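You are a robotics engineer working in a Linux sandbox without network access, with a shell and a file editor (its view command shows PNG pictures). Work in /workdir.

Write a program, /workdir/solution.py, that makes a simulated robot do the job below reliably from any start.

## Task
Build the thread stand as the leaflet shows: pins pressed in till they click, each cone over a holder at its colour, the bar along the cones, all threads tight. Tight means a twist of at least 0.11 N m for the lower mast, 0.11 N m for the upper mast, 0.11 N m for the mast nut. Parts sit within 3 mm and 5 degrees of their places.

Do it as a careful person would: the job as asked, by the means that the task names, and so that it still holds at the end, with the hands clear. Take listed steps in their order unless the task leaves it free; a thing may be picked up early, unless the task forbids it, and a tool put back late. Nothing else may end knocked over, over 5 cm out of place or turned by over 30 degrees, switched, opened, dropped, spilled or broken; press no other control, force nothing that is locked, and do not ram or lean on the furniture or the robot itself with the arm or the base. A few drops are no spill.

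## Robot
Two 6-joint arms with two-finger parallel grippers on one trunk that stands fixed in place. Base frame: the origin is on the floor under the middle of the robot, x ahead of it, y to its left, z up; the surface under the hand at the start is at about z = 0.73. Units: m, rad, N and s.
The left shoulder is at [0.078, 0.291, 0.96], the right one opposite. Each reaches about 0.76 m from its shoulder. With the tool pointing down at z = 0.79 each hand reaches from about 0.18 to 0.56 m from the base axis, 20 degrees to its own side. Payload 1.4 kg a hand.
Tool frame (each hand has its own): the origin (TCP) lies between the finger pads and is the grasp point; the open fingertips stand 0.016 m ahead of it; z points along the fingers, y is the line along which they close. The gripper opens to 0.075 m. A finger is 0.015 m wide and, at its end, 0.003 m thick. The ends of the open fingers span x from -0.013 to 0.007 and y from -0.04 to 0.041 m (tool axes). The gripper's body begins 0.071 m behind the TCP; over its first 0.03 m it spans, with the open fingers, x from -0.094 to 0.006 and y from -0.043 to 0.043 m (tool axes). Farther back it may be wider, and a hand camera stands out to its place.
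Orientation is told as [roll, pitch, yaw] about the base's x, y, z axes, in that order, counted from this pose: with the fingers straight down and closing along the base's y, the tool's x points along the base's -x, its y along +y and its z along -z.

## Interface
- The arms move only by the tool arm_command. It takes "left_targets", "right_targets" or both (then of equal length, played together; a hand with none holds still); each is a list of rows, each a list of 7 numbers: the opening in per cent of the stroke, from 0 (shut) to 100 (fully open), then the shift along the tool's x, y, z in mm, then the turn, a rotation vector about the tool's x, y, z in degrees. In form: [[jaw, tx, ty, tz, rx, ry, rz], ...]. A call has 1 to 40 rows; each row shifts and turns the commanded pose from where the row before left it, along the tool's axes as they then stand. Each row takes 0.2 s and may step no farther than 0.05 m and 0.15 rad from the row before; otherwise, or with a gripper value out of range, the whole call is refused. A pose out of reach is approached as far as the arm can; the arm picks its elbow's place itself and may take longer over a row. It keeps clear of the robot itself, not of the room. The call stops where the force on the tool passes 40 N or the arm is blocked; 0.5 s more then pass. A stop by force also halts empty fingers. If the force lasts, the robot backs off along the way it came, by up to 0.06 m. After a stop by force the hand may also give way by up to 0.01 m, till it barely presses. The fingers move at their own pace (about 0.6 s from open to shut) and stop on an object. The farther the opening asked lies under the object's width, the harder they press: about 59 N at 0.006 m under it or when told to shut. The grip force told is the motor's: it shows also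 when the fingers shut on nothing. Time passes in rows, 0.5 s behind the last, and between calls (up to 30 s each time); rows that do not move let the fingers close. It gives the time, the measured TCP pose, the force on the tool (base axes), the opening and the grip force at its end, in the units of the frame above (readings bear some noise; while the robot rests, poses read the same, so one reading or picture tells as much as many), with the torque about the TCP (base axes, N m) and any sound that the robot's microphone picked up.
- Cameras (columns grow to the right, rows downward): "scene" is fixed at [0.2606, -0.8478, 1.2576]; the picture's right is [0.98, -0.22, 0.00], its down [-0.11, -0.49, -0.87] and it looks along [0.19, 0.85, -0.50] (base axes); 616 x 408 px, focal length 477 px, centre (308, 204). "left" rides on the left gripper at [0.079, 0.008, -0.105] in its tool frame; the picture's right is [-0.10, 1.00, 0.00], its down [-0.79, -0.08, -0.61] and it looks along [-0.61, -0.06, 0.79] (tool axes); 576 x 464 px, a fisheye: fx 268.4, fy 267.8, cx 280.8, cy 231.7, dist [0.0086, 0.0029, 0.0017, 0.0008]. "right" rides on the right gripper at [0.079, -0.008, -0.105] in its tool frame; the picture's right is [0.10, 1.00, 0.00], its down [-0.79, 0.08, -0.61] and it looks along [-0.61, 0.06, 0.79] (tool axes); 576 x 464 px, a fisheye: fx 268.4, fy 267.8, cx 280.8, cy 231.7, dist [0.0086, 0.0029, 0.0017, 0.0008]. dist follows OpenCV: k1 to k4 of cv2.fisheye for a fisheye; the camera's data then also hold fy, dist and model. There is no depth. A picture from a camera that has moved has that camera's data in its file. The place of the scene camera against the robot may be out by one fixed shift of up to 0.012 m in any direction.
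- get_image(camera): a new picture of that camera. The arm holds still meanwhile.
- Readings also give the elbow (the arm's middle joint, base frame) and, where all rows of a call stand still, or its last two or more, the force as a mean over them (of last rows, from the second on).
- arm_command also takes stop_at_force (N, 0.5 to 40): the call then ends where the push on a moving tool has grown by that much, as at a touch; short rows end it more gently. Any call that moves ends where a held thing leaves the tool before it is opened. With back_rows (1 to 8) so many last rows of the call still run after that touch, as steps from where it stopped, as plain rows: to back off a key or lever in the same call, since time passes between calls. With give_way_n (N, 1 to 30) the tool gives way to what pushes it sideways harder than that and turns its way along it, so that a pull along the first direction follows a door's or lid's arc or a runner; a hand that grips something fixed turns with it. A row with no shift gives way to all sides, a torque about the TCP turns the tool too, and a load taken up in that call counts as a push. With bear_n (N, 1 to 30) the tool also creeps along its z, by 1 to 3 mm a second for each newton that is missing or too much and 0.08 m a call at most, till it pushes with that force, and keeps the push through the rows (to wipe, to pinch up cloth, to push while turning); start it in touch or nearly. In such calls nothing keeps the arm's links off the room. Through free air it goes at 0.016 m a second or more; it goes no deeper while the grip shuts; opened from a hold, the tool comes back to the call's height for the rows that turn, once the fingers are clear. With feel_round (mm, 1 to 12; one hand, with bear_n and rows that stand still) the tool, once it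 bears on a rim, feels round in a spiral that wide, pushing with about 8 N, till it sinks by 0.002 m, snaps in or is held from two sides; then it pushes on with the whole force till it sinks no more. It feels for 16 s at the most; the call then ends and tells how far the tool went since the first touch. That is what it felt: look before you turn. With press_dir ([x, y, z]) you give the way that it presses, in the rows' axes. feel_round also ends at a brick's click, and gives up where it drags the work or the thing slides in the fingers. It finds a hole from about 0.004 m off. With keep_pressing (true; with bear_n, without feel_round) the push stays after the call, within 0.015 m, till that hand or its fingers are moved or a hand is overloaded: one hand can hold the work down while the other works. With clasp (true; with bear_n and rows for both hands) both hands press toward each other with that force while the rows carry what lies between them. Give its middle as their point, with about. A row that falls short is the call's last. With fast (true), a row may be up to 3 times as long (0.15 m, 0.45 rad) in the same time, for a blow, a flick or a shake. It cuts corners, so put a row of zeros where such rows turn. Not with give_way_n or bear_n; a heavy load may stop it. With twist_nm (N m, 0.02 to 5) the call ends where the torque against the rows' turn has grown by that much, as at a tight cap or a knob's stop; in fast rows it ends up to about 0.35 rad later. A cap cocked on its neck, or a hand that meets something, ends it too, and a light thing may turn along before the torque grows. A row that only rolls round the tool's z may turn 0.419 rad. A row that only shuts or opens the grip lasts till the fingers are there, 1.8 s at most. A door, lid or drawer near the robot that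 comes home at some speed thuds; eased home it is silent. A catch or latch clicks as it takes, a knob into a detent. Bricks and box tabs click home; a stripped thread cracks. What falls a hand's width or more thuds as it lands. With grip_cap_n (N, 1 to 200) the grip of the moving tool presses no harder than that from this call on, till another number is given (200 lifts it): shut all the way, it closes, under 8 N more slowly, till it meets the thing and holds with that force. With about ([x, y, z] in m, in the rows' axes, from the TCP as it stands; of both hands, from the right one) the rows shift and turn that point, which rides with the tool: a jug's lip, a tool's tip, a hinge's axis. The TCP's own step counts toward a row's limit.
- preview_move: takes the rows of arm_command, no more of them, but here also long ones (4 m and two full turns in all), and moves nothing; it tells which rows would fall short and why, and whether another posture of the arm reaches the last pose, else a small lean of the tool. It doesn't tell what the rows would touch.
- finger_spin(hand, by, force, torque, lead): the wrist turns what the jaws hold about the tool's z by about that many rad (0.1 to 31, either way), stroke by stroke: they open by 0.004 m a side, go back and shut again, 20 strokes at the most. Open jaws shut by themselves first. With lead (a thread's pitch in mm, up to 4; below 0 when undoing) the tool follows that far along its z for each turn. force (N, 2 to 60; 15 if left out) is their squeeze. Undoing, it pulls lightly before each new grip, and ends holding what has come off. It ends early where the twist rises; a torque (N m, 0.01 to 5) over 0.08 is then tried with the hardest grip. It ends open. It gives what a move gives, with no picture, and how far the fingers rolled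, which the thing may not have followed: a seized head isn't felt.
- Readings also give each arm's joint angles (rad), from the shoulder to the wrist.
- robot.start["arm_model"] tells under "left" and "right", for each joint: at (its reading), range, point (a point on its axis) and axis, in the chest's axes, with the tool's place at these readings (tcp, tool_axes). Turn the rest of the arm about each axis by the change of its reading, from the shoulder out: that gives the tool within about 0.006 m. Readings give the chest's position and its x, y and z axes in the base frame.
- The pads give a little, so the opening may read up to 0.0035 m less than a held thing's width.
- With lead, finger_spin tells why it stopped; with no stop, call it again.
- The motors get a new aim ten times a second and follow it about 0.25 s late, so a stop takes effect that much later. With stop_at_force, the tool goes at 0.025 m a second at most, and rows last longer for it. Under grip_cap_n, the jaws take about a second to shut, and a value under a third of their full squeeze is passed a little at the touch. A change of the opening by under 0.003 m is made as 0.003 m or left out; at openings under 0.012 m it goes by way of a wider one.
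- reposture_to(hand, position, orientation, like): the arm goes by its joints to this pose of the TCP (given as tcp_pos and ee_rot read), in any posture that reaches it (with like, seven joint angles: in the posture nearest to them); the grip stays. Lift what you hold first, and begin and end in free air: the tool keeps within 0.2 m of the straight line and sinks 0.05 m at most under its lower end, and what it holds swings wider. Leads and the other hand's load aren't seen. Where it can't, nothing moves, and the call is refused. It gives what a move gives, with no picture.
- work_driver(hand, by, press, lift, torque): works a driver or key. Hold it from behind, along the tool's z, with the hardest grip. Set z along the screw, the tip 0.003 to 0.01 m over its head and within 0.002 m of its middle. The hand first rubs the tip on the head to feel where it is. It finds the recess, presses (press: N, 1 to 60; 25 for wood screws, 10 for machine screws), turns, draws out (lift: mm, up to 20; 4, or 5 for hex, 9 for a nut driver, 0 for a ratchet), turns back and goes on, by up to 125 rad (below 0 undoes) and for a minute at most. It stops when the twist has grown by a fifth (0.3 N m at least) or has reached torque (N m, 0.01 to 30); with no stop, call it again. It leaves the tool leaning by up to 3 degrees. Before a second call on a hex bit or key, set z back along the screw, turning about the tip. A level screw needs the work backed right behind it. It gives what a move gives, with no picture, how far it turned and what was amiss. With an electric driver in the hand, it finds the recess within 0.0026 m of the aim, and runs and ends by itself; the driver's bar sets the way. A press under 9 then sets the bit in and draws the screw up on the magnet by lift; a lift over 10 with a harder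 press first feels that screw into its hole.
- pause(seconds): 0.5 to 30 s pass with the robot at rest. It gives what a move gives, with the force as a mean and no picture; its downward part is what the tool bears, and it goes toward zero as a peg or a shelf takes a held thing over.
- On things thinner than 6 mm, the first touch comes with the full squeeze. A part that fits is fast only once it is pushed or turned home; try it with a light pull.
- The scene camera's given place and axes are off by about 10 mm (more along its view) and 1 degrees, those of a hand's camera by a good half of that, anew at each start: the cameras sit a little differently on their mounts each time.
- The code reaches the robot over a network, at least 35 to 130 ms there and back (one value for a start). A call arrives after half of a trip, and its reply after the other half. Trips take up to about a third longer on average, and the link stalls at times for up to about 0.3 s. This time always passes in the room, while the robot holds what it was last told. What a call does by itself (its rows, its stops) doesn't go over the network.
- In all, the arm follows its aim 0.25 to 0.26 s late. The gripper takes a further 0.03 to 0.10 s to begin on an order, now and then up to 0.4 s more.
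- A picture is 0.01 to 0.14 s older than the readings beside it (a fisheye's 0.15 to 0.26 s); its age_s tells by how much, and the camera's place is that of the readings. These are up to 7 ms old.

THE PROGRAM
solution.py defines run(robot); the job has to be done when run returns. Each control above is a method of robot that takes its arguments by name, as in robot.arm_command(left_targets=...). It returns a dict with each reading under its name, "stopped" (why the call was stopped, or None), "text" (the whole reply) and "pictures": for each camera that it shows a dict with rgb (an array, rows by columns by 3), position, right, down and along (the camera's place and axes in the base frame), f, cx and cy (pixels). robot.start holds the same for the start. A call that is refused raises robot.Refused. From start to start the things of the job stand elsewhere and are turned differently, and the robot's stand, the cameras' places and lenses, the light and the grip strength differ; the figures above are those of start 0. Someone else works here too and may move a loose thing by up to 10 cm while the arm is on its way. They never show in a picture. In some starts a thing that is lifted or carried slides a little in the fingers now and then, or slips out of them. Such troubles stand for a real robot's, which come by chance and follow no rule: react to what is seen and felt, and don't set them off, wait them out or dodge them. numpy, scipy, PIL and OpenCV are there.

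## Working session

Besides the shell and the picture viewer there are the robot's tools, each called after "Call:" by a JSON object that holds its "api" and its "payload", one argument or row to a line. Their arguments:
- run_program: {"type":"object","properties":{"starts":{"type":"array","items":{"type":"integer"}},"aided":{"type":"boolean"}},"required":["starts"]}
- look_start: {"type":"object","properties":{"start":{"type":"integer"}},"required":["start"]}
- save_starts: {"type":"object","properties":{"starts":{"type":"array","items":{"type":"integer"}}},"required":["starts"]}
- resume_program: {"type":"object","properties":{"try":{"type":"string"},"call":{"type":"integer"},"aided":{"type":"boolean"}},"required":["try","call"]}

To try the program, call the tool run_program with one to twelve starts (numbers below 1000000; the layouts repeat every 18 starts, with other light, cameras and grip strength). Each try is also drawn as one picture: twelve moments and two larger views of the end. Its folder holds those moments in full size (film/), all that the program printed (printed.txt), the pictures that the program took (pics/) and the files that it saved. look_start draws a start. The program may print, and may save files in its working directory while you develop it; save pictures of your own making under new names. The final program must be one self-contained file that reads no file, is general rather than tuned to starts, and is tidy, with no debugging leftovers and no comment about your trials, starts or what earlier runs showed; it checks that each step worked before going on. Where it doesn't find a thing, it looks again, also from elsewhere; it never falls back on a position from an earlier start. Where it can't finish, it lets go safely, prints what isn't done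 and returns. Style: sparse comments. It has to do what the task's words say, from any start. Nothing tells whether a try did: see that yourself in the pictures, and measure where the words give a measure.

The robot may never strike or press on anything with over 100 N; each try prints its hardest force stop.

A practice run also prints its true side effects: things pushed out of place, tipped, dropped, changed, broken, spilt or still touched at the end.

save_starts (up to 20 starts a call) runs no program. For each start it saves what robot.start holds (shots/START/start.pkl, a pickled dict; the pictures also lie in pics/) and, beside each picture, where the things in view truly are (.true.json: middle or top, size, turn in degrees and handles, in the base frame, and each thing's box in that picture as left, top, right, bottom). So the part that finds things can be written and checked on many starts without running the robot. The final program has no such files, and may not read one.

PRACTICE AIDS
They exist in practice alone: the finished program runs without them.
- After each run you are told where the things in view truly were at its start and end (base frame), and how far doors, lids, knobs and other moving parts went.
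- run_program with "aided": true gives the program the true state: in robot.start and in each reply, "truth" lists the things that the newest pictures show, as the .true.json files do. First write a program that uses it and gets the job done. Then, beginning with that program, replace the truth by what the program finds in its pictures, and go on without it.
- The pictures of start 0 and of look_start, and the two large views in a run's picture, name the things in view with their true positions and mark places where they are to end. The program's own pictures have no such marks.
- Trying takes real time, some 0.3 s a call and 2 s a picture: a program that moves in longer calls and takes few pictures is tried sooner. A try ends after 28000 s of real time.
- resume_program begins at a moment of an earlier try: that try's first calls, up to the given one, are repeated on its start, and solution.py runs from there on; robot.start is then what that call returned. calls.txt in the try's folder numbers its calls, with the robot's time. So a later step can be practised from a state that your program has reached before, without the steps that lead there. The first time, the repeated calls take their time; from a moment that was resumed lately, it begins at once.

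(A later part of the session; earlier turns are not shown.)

```bash
cd /workdir && cat src/10_geometry.py src/20_shapes.py src/30_vision.py
```

```text
"""Builds the thread stand: pins, masts, holders, cones, guide bar and nut."""
import itertools
import math
from collections import namedtuple

import cv2
import numpy as np
from numpy.linalg import norm
from scipy.linalg import block_diag
from scipy.sparse.csgraph import dijkstra
from scipy.spatial.transform import Rotation as Rot

TABLE = 0.73
DOWN = np.diag([-1.0, 1.0, -1.0])
UP = np.array([0.0, 0.0, 1.0])
LEVEL = np.array([1.0, 1.0, 0.0])
DEG = math.pi / 180


class Trouble(Exception):
    """A step did not work."""


# ---------------------------------------------------------------- geometry

def unit(v):
    return np.asarray(v, float) / max(norm(v), 1e-12)


def wrap(angle, period=2 * math.pi):
    return (angle + period / 2) % period - period / 2


def rotv(v):
    return cv2.Rodrigues(np.asarray(v, float))[0]


def pose(R=np.eye(3), p=(0, 0, 0)):
    T = np.eye(4)
    T[:3, :3], T[:3, 3] = R, p
    return T


def shift(x, y, z):
    return pose(p=(x, y, z))


def flat(x, y, yaw=0.0, z=TABLE):
    return pose(rotv([0, 0, yaw]), (x, y, z))


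def raised(T, dz):
    return shift(0, 0, dz) @ T


def inv(T):
    return pose(T[:3, :3].T, -T[:3, :3].T @ T[:3, 3])


def tf(T, X):
    return np.asarray(X) @ T[:3, :3].T + T[:3, 3]


def twist(x):
    return pose(rotv(x[3:]), x[:3])


def untwist(T):
    return np.r_[T[:3, 3], Rot.from_matrix(T[:3, :3]).as_rotvec()]


def skew(p):
    return np.array([[0, -p[2], p[1]], [p[2], 0, -p[0]], [-p[1], p[0], 0]])


def adjoint(T):
    R = T[:3, :3]
    return np.block([[R, skew(T[:3, 3]) @ R], [np.zeros((3, 3)), R]])


def yaw_of(T):
    return math.atan2(T[1, 0], T[0, 0])


def lean_of(T):
    return math.acos(np.clip(T[2, 2], -1, 1))


def spread(*sigmas):
    return np.diag(np.square(sigmas))


def level_spread(T, slack, height, lean, turn):
    """The covariance of a pose that is free mainly along the table, in its own axes."""
    A = np.kron(np.eye(2), T[:3, :3].T)
    return A @ spread(slack, slack, height, lean, lean, turn) @ A.T


def rested(T, like):
    """The pose T at the height and lean of another."""
    turn = yaw_of(T @ inv(like))
    return pose(rotv([0, 0, turn]) @ like[:3, :3], (T[0, 3], T[1, 3], like[2, 3]))


def tool_pose(p, heading, tilt):
    """The fingers point down, lean by tilt towards heading, and close level."""
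    return pose(rotv([0, 0, heading]) @ rotv([0, -tilt, 0]) @ DOWN, p)


class Kinematics:
    """One arm's joints as the robot's model gives them."""

    def __init__(self, model, chest):
        pick = [0, 1, 3, 4, 5, 6]
        self.q0, self.limit = np.array(model["at"])[pick], np.array(model["range"])[pick]
        self.point = np.array(model["point"])[pick] + chest
        self.axis = np.array([unit(a) for a in np.array(model["axis"])[pick]])
        self.skews = np.array([skew(a) for a in self.axis])
        self.tool = pose(Rot.from_matrix(np.array(model["tool_axes"]).T).as_matrix(), model["tcp"] + chest)
        self.ref = np.array([0, 0, 1, 1, 1, 0]) * math.pi / 2
        T, P, A = self.chain(self.ref)
        self.foot = P[0]
        self.shoulder = np.array([P[1, 0] - P[0, 0], P[1, 2]])
        self.upper, self.fore = (P[2] - P[1])[[0, 2]], (P[3] - P[2])[[0, 2]]
        self.drop = P[3, 2] - P[4, 2]
        self.wrist = tf(inv(T), [P[5, 0], P[5, 1], P[4, 2]])
        self.sign = np.sign([A[0, 2], A[1, 1], A[2, 1], A[3, 1], A[4, 0], -A[5, 2]])

    def chain(self, q):
        """Tool pose, joint points and joint axes, for one posture or many."""
        angle = (np.asarray(q) - self.q0)[..., None, None]
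        R = np.eye(3) + np.sin(angle) * self.skews + (1 - np.cos(angle)) * (self.skews @ self.skews)
        links = np.zeros(R.shape[:-2] + (4, 4))
        links[..., :3, :3], links[..., 3, 3] = R, 1
        links[..., :3, 3] = self.point - (R @ self.point[..., None])[..., 0]
        for j in range(1, 6):
            links[..., j, :, :] = links[..., j - 1, :, :] @ links[..., j, :, :]
        R = links[..., :3, :3]
        points = (R @ self.point[..., None])[..., 0] + links[..., :3, 3]
        return links[..., 5, :, :] @ self.tool, points, (R @ self.axis[..., None])[..., 0]

    def fk(self, q):
        return self.chain(q)[0]

    def ik(self, T, margin=0.0):
        w = tf(T, self.wrist)
        az = math.atan2(w[1] - self.foot[1], w[0] - self.foot[0])
        R = rotv([0, 0, -az]) @ T[:3, :3]
        pitch = math.atan2(-R[0, 2], -R[2, 2])
        R = rotv([0, -pitch, 0]) @ R
        side, roll = math.atan2(R[1, 2], -R[2, 2]), math.atan2(R[0, 1], -R[0, 0])
        span = np.array([math.hypot(*(w - self.foot)[:2]) + self.drop * math.sin(pitch),
                         w[2] + self.drop * math.cos(pitch)]) - self.shoulder
        a, b, c = math.hypot(*self.upper), math.hypot(*self.fore), math.hypot(*span)
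        if not 0.1 < c < (a + b) * math.cos(2 * margin):
            return None
        lean = math.atan2(*span)
        up = lean - math.acos((a * a + c * c - b * b) / (2 * a * c)) - math.atan2(*self.upper)
        fore = lean + math.acos((b * b + c * c - a * a) / (2 * b * c)) - math.atan2(*self.fore)
        q = self.ref + self.sign * [az, up, fore - up, pitch - fore, side, roll]
        return q if np.all((q > self.limit[:, 0] + margin) & (q < self.limit[:, 1] - margin)) else None


# ---------------------------------------------------------------- the parts
# An edge sample is a row: point, tangent, and the colour step from the right to the left of the tangent
# as a camera sees it (zero where it may be any step).

DARK, LIGHT, ANY = (-1, -1, -1), (1, 1, 1), (0, 0, 0)
COLOURS = ("brown", "blue", "black", "red")
LABEL_STEP = {"brown": (0.1, -0.5, -0.8), "blue": (-0.7, -0.1, 0.7), "black": DARK, "red": (0.3, -0.7, -0.65)}
PLATE, BOSS, MAST_JOINT, MAST_TOP, AXIS_Y = 0.019, 0.027, 0.137, 0.227, 0.007
STATIONS = (-0.145, -0.065, 0.065, 0.145)


def line(a, b, pitch, step=ANY):
    a, b = np.array(a, float), np.array(b, float)
    n = max(2, int(norm(b - a) / pitch))
    return np.c_[a + (np.arange(n)[:, None] + 0.5) / n * (b - a), np.tile(np.r_[unit(b - a), step], (n, 1))]


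def ring(centre, r, n, step=ANY):
    a = (np.arange(n) + 0.5) * 2 * math.pi / n
    out = np.c_[np.cos(a), np.sin(a), 0 * a]
    return np.c_[centre + r * out, np.cross(UP, out), np.tile(step, (n, 1))]


def corners(x0, x1, y0, y1, z):
    return np.array([(x0, y0, z), (x1, y0, z), (x1, y1, z), (x0, y1, z)])


class Lathe:
    """A turned part, given by its outline as (radius, height) in mm, and the bore in its top."""

    def __init__(self, outline, step=ANY, bore=0.0, rims=()):
        self.outline, self.step, self.bore, self.rims = np.array(outline) / 1000, step, bore / 1000, rims
        self.radius, self.height = self.outline.max(0)
        spans = [(a, b) for a, b in zip(self.outline, self.outline[1:]) if b[1] - a[1] > 0.002]
        self.solids, self.slices, balls = [], [], []
        for a, b in spans:
            cuts = np.linspace(a, b, int((b[1] - a[1]) / 0.03) + 2)
            for lo, hi in zip(cuts, cuts[1:]):
                self.solids.append((0, 0, 0, 0, max(lo[0], hi[0]), lo[1], hi[1]))
                self.slices.append(np.vstack([ring((0, 0, z), r, 12)[:, :3] for r, z in (lo, hi)]))
            for r, z in np.linspace(a, b, int((b[1] - a[1]) / 0.012) + 2):
                rim = ring((0, 0, z), r - 0.004, 8)[:, :3] if r > 0.005 else [(0, 0, z)]
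                balls += [(*p[:2], np.clip(z, 0.004, self.height - 0.004), 0.004) for p in rim]
        self.balls, self.core = np.array(balls), np.outer([0.3, 0.45, 0.6], self.height * UP)

    def radius_at(self, z):
        return float(np.interp(z, self.outline[:, 1], self.outline[:, 0]))

    def hides(self, X, eye):
        along = np.geomspace(0.0015, 0.12, 20)[:, None, None]
        P = X + along * (eye - X) / norm(eye - X, axis=1, keepdims=True)
        r = np.interp(P[..., 2], self.outline[:, 1], self.outline[:, 0], left=0, right=0)
        return (np.hypot(P[..., 0], P[..., 1]) < r - 0.0002).any(0)

    def edges(self, eye):
        rho, phi = math.hypot(eye[0], eye[1]), math.atan2(eye[1], eye[0])
        found = []
        for (r0, z0), (r1, z1) in zip(self.outline, self.outline[1:]):
            if z1 - z0 < 0.004:
                continue
            c = (r0 + (r1 - r0) / (z1 - z0) * (eye[2] - z0)) / max(rho, 1e-6)
            for side in (1, -1) if abs(c) < 0.98 else ():
                a = phi + side * math.acos(c)
                ends = [(r * math.cos(a), r * math.sin(a), z) for r, z in ((r0, z0), (r1, z1))]
                found.append(line(*ends[::side], 0.003, self.step))
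        for r, z in np.array(self.rims).reshape(-1, 2) / 1000:
            found.append(ring((0, 0, z), r, int(np.clip(r * 2000, 12, 36))))
        if self.bore and eye[2] > self.height + 0.1 * rho:
            found.append(ring((0, 0, self.height), self.bore, 16, DARK))
        E = np.vstack(found)
        return E[~self.hides(E[:, :3], eye)]


class Block:
    """A box that stands on its frame's origin."""

    def __init__(self, length, width, low, high):
        self.x, self.y, self.low, self.height = length / 2, width / 2, low, high
        self.radius = math.hypot(self.x, self.y)
        self.solids = [(0, 0, self.x, self.y, 0, 0, high)]
        cuts = np.linspace(-self.x, self.x, int(length / 0.04) + 2)
        self.slices = [np.vstack([corners(a, b, -self.y, self.y, z) for z in (low, high)])
                       for a, b in zip(cuts, cuts[1:])]
        r, self.core = high / 2, np.array([(share * self.x, 0, 0.7 * high) for share in (-0.7, -0.1, 0.1, 0.7)])
        self.balls = np.array([(x, y, r, r) for x in np.linspace(r - self.x, self.x - r, int(length / 0.015))
                               for y in (r - self.y, self.y - r)])

    def sides(self, eye):
        """The four top edges, and whether the side face under each is in view."""
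        top = corners(-self.x, self.x, -self.y, self.y, self.height)
        seen = (eye[1] < -self.y, eye[0] > self.x, eye[1] > self.y, eye[0] < -self.x)
        return zip(top, np.roll(top, -1, 0), seen)


class Tinted(Block):
    """A yellow or wooden block, with holes along its top."""

    def __init__(self, length, width, height, holes=()):
        super().__init__(length, width, 0, height)
        self.holes = holes

    def edges(self, eye):
        step, found = (0.5, 0.2, -0.8), []
        for a, b, seen in self.sides(eye):
            if eye[2] > self.height:
                found.append(line(a, b, 0.006, LIGHT if seen else step))
            elif seen:
                found.append(line(b, a, 0.006, step))
            if seen:
                found.append(line(a * (1, 1, 0), b * (1, 1, 0), 0.006, step))
        if eye[2] > self.height + 0.02:
            found += [ring((x, 0, self.height), r, 10, DARK) for x, r in self.holes]
        return np.vstack(found)


class Base(Block):
    def __init__(self):
        super().__init__(0.39, 0.11, 0.004, PLATE)
        self.solids += [(0, AXIS_Y, 0, 0, 0.013, 0, BOSS), (0, AXIS_Y, 0, 0, 0.004, 0, BOSS + 0.012)]
        self.order, self.filled = None, set()

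    def edges(self, eye):
        found = [line(a, b, 0.007, LIGHT if seen else DARK) for a, b, seen in self.sides(eye)]
        for k, x in enumerate(STATIONS):
            if k not in self.filled:
                found.append(ring((x, AXIS_Y, PLATE), 0.004, 12, DARK))
            label = corners(x - 0.025, x + 0.025, -0.051, -0.033, PLATE)
            step = LABEL_STEP[self.order[k]] if self.order else ANY
            found += [line(a, b, 0.004, step) for a, b in zip(label, np.roll(label, -1, 0))]
        return np.vstack(found)


PIN = Lathe([(3.2, 0), (3.9, 0.8), (3.9, 79.2), (3.2, 80)], rims=[(3.6, 0.4), (3.6, 79.6)])
LOWER = Lathe([(8.6, 0), (8.6, 110), (4, 110.1), (4, 122)], rims=[(8.6, 0), (8.4, 110), (3.7, 122)])
UPPER = Lathe([(8.6, 0), (8.6, 90), (4, 90.1), (4, 116)], rims=[(8.6, 0), (8.4, 90), (3.7, 116)])
HOLDER = Lathe([(22, 0), (21.5, 8), (15.5, 37)], LIGHT, bore=4.6, rims=[(22, 0), (15.5, 37)])
CONE = Lathe([(26, 0), (26, 8), (28.8, 9), (20.5, 93), (12.7, 99), (12, 110)], bore=9.5,
             rims=[(26, 0), (28.8, 9), (20.5, 93), (12.7, 99), (12, 110)])
NUT = Lathe([(13.7, 0), (13.7, 22)], DARK, rims=[(13.7, 0), (13.5, 22)])
BAR = Tinted(0.316, 0.018, 0.012, [(0, 0.0045)] + [(x, 0.0028) for x in STATIONS])
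PIN_RACK = Tinted(0.18, 0.044, 0.028)
MAST_RACK = Tinted(0.11, 0.05, 0.014)

FAST = (PIN, LOWER, UPPER)
THREADED = {LOWER: 0.004, UPPER: 0.004, NUT: 0.008}
PITCH, TWIST = 0.00125, 0.28

# How a part is held: the grasp's height and its way back from the middle, the opening to come with, the width held.
Hold = namedtuple("Hold", "height back gape across")
HOLDS = {PIN: Hold(0.066, 0, 0.026, 0.008), LOWER: Hold(0.095, 0, 0.04, 0.018), UPPER: Hold(0.075, 0, 0.04, 0.018),
         HOLDER: Hold(0.023, 0, 0.066, 0.041), CONE: Hold(0.082, 0, 0.072, 0.046), NUT: Hold(0.0185, 0, 0.05, 0.028),
         BAR: Hold(0.0195, 0.04, 0.042, 0.018)}

# What is on the table: name, shape, paint, number.
Kind = namedtuple("Kind", "name shape paint count")
KINDS = {kind.name: kind for kind in [
    *(Kind(f"{colour} thread cone", CONE, colour, 1) for colour in COLOURS),
    Kind("thread guide bar", BAR, "yellow", 1), Kind("pin block", PIN_RACK, "wood", 1),
    Kind("peg board", MAST_RACK, "wood", 1), Kind("lower mast", LOWER, "dark", 1),
    Kind("upper mast", UPPER, "steel", 1), Kind("spool pin", PIN, "steel", 4),
    Kind("cone holder", HOLDER, "cream", 4), Kind("mast nut", NUT, "dark", 1)]}
MAST_SLOTS = ("peg board", (-0.03, 0.03), 0.016)
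SLOTS = {PIN: ("pin block", (-0.066, -0.022, 0.022, 0.066), 0.006), LOWER: MAST_SLOTS, UPPER: MAST_SLOTS}


class Thing:
    """Something at the pose T; seat is its pose in the base's frame once it is part of the stand."""

    def __init__(self, name, shape, T):
        self.name, self.shape, self.T = name, shape, T
        self.seat = None

    @property
    def p(self):
        return self.T[:3, 3]


class Solids:
    """Distances from points to a set of things."""

    def __init__(self, things):
        rows = [(inv(t.T), s) for t in things for s in t.shape.solids]
        self.frames = np.array([T[:3] for T, _ in rows])
        self.size = np.array([s for _, s in rows], float)

    def distance(self, X):
        P = (X @ self.frames[:, :, :3].reshape(-1, 3).T).reshape(X.shape[:-1] + (-1, 3)) + self.frames[:, :, 3]
        cx, cy, hx, hy, r, z0, z1 = self.size.T
        dx, dy = np.abs(P[..., 0] - cx) - hx, np.abs(P[..., 1] - cy) - hy
        side = np.hypot(np.maximum(dx, 0), np.maximum(dy, 0)) + np.minimum(np.maximum(dx, dy), 0) - r
        cap = np.maximum(z0 - P[..., 2], P[..., 2] - z1)
        return (np.hypot(np.maximum(side, 0), np.maximum(cap, 0)) + np.minimum(np.maximum(side, cap), 0)).min(-1)


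# The finger in slices from its tip back: z, front x, back x, thickness.
FINGER = np.array([(16, 7, 2, 2.5), (8, 7, -7, 4.5), (0, 7, -13, 6), (-10, 7, -20, 8), (-25, 7, -33, 14),
                   (-40, 7, -52, 21), (-52, 7, -94, 25), (-71, 7, -94, 25)]) / 1000


def finger_slices(width):
    cuts = [[corners(back, front, side * width / 2, side * (width / 2 + thick), z)
             for z, front, back, thick in FINGER] for side in (1, -1)]
    body = [np.vstack([corners(-0.094, 0.008, y, y + 0.03, z) for z in (-0.062, -0.13)])
            for y in (-0.06, -0.03, 0, 0.03)]
    return [np.vstack(pair) for side in cuts for pair in zip(side, side[1:])] + body


def hand_balls(width, camera):
    fingers = [(3, 13.5, 2.5), (3, 7, 3), (-4, 6, 3), (3, -2, 4), (-9, -3, 4), (1, -14, 5), (-16, -14, 5),
               (-1, -28, 8), (-26, -28, 8), (-5, -45, 12), (-27, -45, 12), (-50, -49, 12),
               (-6, -63, 13), (-32, -63, 13), (-57, -63, 13), (-82, -63, 13)]
    balls = [(x, side * (width * 500 + r), z, r) for x, z, r in fingers for side in (1, -1)]
    balls += [(x, y, -87, 17) for x in (-9, -44, -79) for y in (-30, 0, 30)]
    balls += [(-44, 0, -125, 42), (-44, 0, -165, 45), (20, 0, -122, 12), (50, 0, -118, 12)]
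    return np.vstack([np.array(balls) / 1000, np.r_[tf(camera, (0, 0, -0.01)), 0.022]])


# ---------------------------------------------------------------- seeing

class View:
    """A hand camera's picture; T is where the camera is held to be."""

    def __init__(self, picture):
        self.rgb = picture["rgb"]
        self.f, self.c = np.array([picture["f"], picture["fy"]]), np.array([picture["cx"], picture["cy"]])
        self.k = picture["dist"]
        axes = np.array([picture["right"], picture["down"], picture["along"]]).T
        self.T = pose(Rot.from_matrix(axes).as_matrix(), picture["position"])
        rows, cols = np.indices(self.rgb.shape[:2])
        self.inside = np.hypot(cols - self.c[0], rows - self.c[1]) < 280
        self.inside[:3] = self.inside[-3:] = self.inside[:, :3] = self.inside[:, -3:] = False
        gain = 170 / max(np.percentile(self.rgb[self.inside], 90), 30)
        self.img = cv2.GaussianBlur(self.rgb.astype(np.float32) * np.float32(gain), (0, 0), 0.6)
        self.covers, self.slopes, self.tinted = [], {}, None

    def pixels(self, X):
        r = np.hypot(X[..., 0], X[..., 1]) + 1e-12
        t = np.arctan2(r, X[..., 2])
        bent = t * (1 + np.polyval(np.r_[self.k[::-1], 0], np.minimum(t * t, 2.0)))
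        return X[..., :2] * (bent / r)[..., None] * self.f + self.c

    def project(self, X):
        return self.pixels(tf(inv(self.T), X))

    def rays(self, uv):
        m = (np.asarray(uv, float) - self.c) / self.f
        bent = t = norm(m, axis=-1, keepdims=True) + 1e-12
        for _ in range(4):
            t = bent / (1 + np.polyval(np.r_[self.k[::-1], 0], t * t))
        return np.concatenate([m / bent * np.sin(t), np.cos(t)], -1) @ self.T[:3, :3].T

    @staticmethod
    def sample(image, uv, how=cv2.INTER_LINEAR):
        grid = uv.astype(np.float32).reshape(-1, uv.shape[-2], 2)
        return cv2.remap(image, grid, None, how).reshape(uv.shape[:-1] + image.shape[2:])

    def cover(self, owner, T, slices):
        """Notes what a thing hides of the picture."""
        for X in slices:
            X = tf(inv(self.T) @ T, X)
            uv = self.pixels(X)
            if X[:, 2].min() > -0.02 and np.ptp(uv, axis=0).max() < 500:
                hull = cv2.convexHull(np.round(uv).astype(np.int32))
                self.covers.append((norm(X.mean(0)) if owner != "hand" else norm(X, axis=1).min(), owner, hull))
        self.covers.sort(key=lambda c: -c[0])

    def depth(self, but=()):
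        out = np.full(self.inside.shape, 9.0, np.float32)
        for distance, owner, hull in self.covers:
            if owner not in but:
                cv2.fillConvexPoly(out, hull, distance)
        return np.where(self.inside, cv2.erode(out, np.ones((5, 5), np.uint8)), 0).astype(np.float32)

    def tints(self):
        """Each pixel's colour against that of the bare table."""
        if self.tinted is None:
            L = np.log(self.img + 4)
            F = np.dstack([L.mean(-1), L[..., 0] - L[..., 2], L[..., 1] - (L[..., 0] + L[..., 2]) / 2])
            uv = np.moveaxis(np.indices(F.shape[:2])[::-1], 0, -1)
            place = (uv - self.c) / 280
            basis = np.dstack([np.ones(F.shape[:2]), place, (place ** 2).sum(-1)])
            rays = self.rays(uv[::4, ::4])
            X = self.T[:3, 3] + rays * (self.T[2, 3] - TABLE) / np.maximum(-rays[..., 2:], 1e-3)
            bare = (np.abs(X[..., 0] - 0.5) < 0.17) & (np.abs(X[..., 1]) < 0.46) & (self.depth()[::4, ::4] > 1)
            A, S = basis[::4, ::4][bare], F[::4, ::4][bare]
            model = np.zeros((4, 3))
            model[0] = np.median(S if len(S) > 50 else F[self.inside], 0)
            for width in (3, 2, 1.5, 1) if len(S) > 50 else ():
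                w = A / (1 + np.square((S - A @ model) / (0.1, 0.03, 0.02) / width).sum(1, keepdims=True)) ** 2
                model = np.linalg.solve(w.T @ A + np.diag([0, 2, 2, 2]), w.T @ S)
            self.tinted = (F - basis @ model).astype(np.float32)
        return self.tinted

    def forget(self):
        self.slopes, self.tinted = {}, None

    def slope(self, blur):
        if blur not in self.slopes:
            soft = cv2.GaussianBlur(self.img, (0, 0), blur)
            self.slopes[blur] = [cv2.Sobel(soft, cv2.CV_32F, *d, ksize=1) * (0.6 + 0.7 * blur)
                                 for d in ((1, 0), (0, 1))]
        return self.slopes[blur]


class Sight:
    """A shape's edges as one view should show them; the shape lies at offset in the frame T."""

    def __init__(self, view, depth, shape, T, offset=np.eye(4)):
        self.view = view
        C = inv(view.T) @ T
        E = shape.edges(inv(C @ offset)[:3, 3])
        E = np.c_[tf(offset, E[:, :3]), E[:, 3:6] @ offset[:3, :3].T, E[:, 6:]]
        X = tf(C, E[:, :3])
        uv = view.pixels(X)
        free = view.sample(depth, uv, cv2.INTER_NEAREST) > norm(X, axis=1)
        self.share = free.mean()
        self.E, X, self.uv = E[free], X[free], uv[free]
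        tangent = view.pixels(X + 1e-4 * self.E[:, 3:6] @ C[:3, :3].T) - self.uv
        self.tangent = tangent / (norm(tangent, axis=1, keepdims=True) + 1e-12)
        self.normal = self.tangent[:, ::-1] * (1, -1)
        D = np.stack([(view.pixels(X + 1e-5 * C[:3, k]) - self.uv) / 1e-5 for k in range(3)], -1)
        self.flow = np.concatenate([D, np.cross(self.E[:, None, :3], D)], -1)
        self.J = np.einsum("nk,nkj->nj", self.normal, self.flow)
        self.upright = np.abs(self.E[:, 5]) > 0.5
        self.signed = self.E[:, 6:].any(1)
        self.step = (self.E[:, 6:] / (norm(self.E[:, 6:], axis=1, keepdims=True) + 1e-9)).astype(np.float32)

    def strength(self, G):
        return np.where(self.signed, np.maximum((G * self.step).sum(-1), 0), norm(G, axis=-1))

    def scores(self, moves, blur):
        """How well the picture bears out each small move of the shape."""
        uv = self.uv + (moves @ self.flow.reshape(-1, 6).T).reshape(len(moves), -1, 2)
        gx, gy = (self.view.sample(g, uv) for g in self.view.slope(blur))
        n = self.normal.astype(np.float32)
        across = self.strength(gx * n[:, :1] + gy * n[:, 1:])
        along = norm(gx * n[:, 1:] - gy * n[:, :1], axis=-1)
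        s = np.maximum(across - 0.7 * along, 0)
        return (s / (s + 12)).sum(1)

    def offsets(self, reach):
        """The way to the likeliest edge along each normal, in pixels, and its weight."""
        s = np.arange(-reach - 1, reach + 1.01, 0.5)
        P = sum(self.view.sample(self.view.img, self.uv + s[:, None, None] * self.normal + k * self.tangent)
                for k in (-1, 0, 1)) / 3
        S, s = self.strength(P[2:] - P[:-2]), s[1:-1]
        peaks = np.where((S[1:-1] >= S[:-2]) & (S[1:-1] > S[2:]), S[1:-1], 0)
        k = (np.minimum(peaks, 30) * np.exp(-0.5 * (s[1:-1, None] / (0.6 * reach)) ** 2)).argmax(0) + 1
        i = np.arange(len(k))
        a, b, c = S[k - 1, i], S[k, i], S[k + 1, i]
        return s[k] + 0.25 * np.clip((a - c) / (a - 2 * b + c - 1e-9), -1, 1), np.clip((peaks[k - 1, i] - 3) / 9, 0, 1)


class Fit:
    """The pose of joined things that best explains some views, from a guess T (covariance in its own axes)."""

    def __init__(self, views, things, T, cov, search=True):
        self.pieces = [(v, v.depth([t]), t.shape, inv(things[0].T) @ t.T) for v in views for t in things]
        self.guess, self.prior = T, np.linalg.inv(cov)
        self.merit, self.T, self.info, self.score, self.count, self.share = -np.inf, T, np.zeros((6, 6)), 0.0, 0, 0.0
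        starts = self.search(cov) if search else [T]
        results = [self.refine(start) for start in starts]
        if results:
            self.merit, self.T, self.info, self.score, self.count, self.share = max(results, key=lambda r: r[0])

    def sights(self, T):
        sights = [Sight(view, depth, shape, T, offset) for view, depth, shape, offset in self.pieces]
        return [s for s in sights if len(s.E) > 5]

    def search(self, cov):
        rng = np.random.default_rng(0)
        sights = self.sights(self.guess)
        if not sights:
            return []
        root = np.linalg.cholesky(cov)
        flow = np.vstack([s.J for s in sights]) @ root
        size, axes = np.linalg.eigh(flow.T @ flow / len(flow))
        size = np.sqrt(np.maximum(size, 1e-9))
        draws = rng.normal(size=(int(np.clip(150 * np.prod(np.maximum(size / 1.5, 1)), 200, 2500)), 6)) * 1.2
        grain = float(np.clip(np.prod(np.maximum(4 * size, 1.5)) ** (1 / 6) / 2, 1, 3))
        for blur in (round(grain), 1, 1):
            value = sum(s.scores(draws @ axes.T @ root.T, blur) for s in sights) - 0.5 * (draws ** 2).sum(1)
            best = []
            for k in np.argsort(-value)[:200]:
                if all(norm((draws[k] - other) * size) > 2.0 for other in best):
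                    best.append(draws[k])
                if len(best) == 5:
                    break
            jitter = rng.normal(size=(60, 6)) * np.minimum(0.8 * blur / size, 0.5) * (np.arange(60) > 0)[:, None]
            draws = np.vstack([b + jitter for b in best])
        return [self.guess @ twist(root @ axes @ b) for b in best[:3]]

    def refine(self, T):
        """Least squares on the edges; a seventh unknown is how much blur swells the upright outlines."""
        info, score, count, share, merit = np.zeros((7, 7)), 0.0, 0, 0.0, -np.inf
        prior = block_diag(self.prior, 0.4 ** -2)
        for reach in (4, 3, 2, 2):
            sights = self.sights(T)
            if not sights:
                break
            J = np.vstack([np.c_[s.J, s.upright] for s in sights])
            offset, weight = np.hstack([s.offsets(reach) for s in sights])
            off, move, sigma = np.r_[untwist(inv(self.guess) @ T), 0], np.zeros(7), 0.25 * reach
            for _ in range(4):
                w = weight / (1 + ((offset - J @ move) / sigma) ** 2) ** 2 / (2 * sigma) ** 2
                info = J.T @ (w[:, None] * J)
                move = np.linalg.solve(info + prior, J.T @ (w * offset) - prior @ off)
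            T = T @ twist(move[:6])
            hits = (weight * np.exp(-0.5 * ((offset - J @ move) / 0.7) ** 2)).sum()
            score, count, share = hits / len(J), len(J), max(s.share for s in sights)
            merit = hits - 0.3 * count - 0.5 * (off + move) @ prior @ (off + move)
        return merit, T, info[:6, :6], score, count, share

    @property
    def cov(self):
        return np.linalg.inv(self.info + self.prior)


def camera_doubt(view, T, metres, radians):
    """What the doubt about a camera's pose means for a thing at T, in that thing's axes."""
    A = adjoint(inv(T) @ view.T)
    return A @ spread(*[metres] * 3, *[radians] * 3) @ A.T


def fingertips(views):
    """The two open fingertips in a camera's picture, from pictures with changing backgrounds."""
    grey = np.percentile([v.img.mean(-1) for v in views], 75, axis=0).astype(np.float32)
    cx, cy = views[0].c.astype(int)
    dark = np.percentile(grey[cy + 40:cy + 90, cx - 130:cx + 130], 15)
    light = np.percentile(grey[cy - 100:cy - 70, cx - 100:cx + 100], 40)
    fine = cv2.resize(grey, None, fx=4, fy=4, interpolation=cv2.INTER_CUBIC)
    tips = []
    for x0, x1 in ((cx - 125, cx), (cx + 10, cx + 135)):
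        window = fine[4 * (cy - 70):4 * (cy + 30), 4 * x0:4 * x1]
        level = (dark + light) / 2
        for _ in range(2):
            _, parts = cv2.connectedComponents((window < level).astype(np.uint8))
            rows, cols = np.nonzero(parts == np.bincount(np.r_[0, parts[-1][parts[-1] > 0]]).argmax())
            top, middle = rows.min(), cols[rows < rows.min() + 12].mean()
            level = (dark + np.median(window[max(top - 24, 0):top + 1, max(int(middle) - 20, 0):int(middle) + 20])) / 2
        tips.append((x0 + (middle - 1.5) / 4, cy - 70 + (top - 2) / 4))
    return np.array(tips)
```

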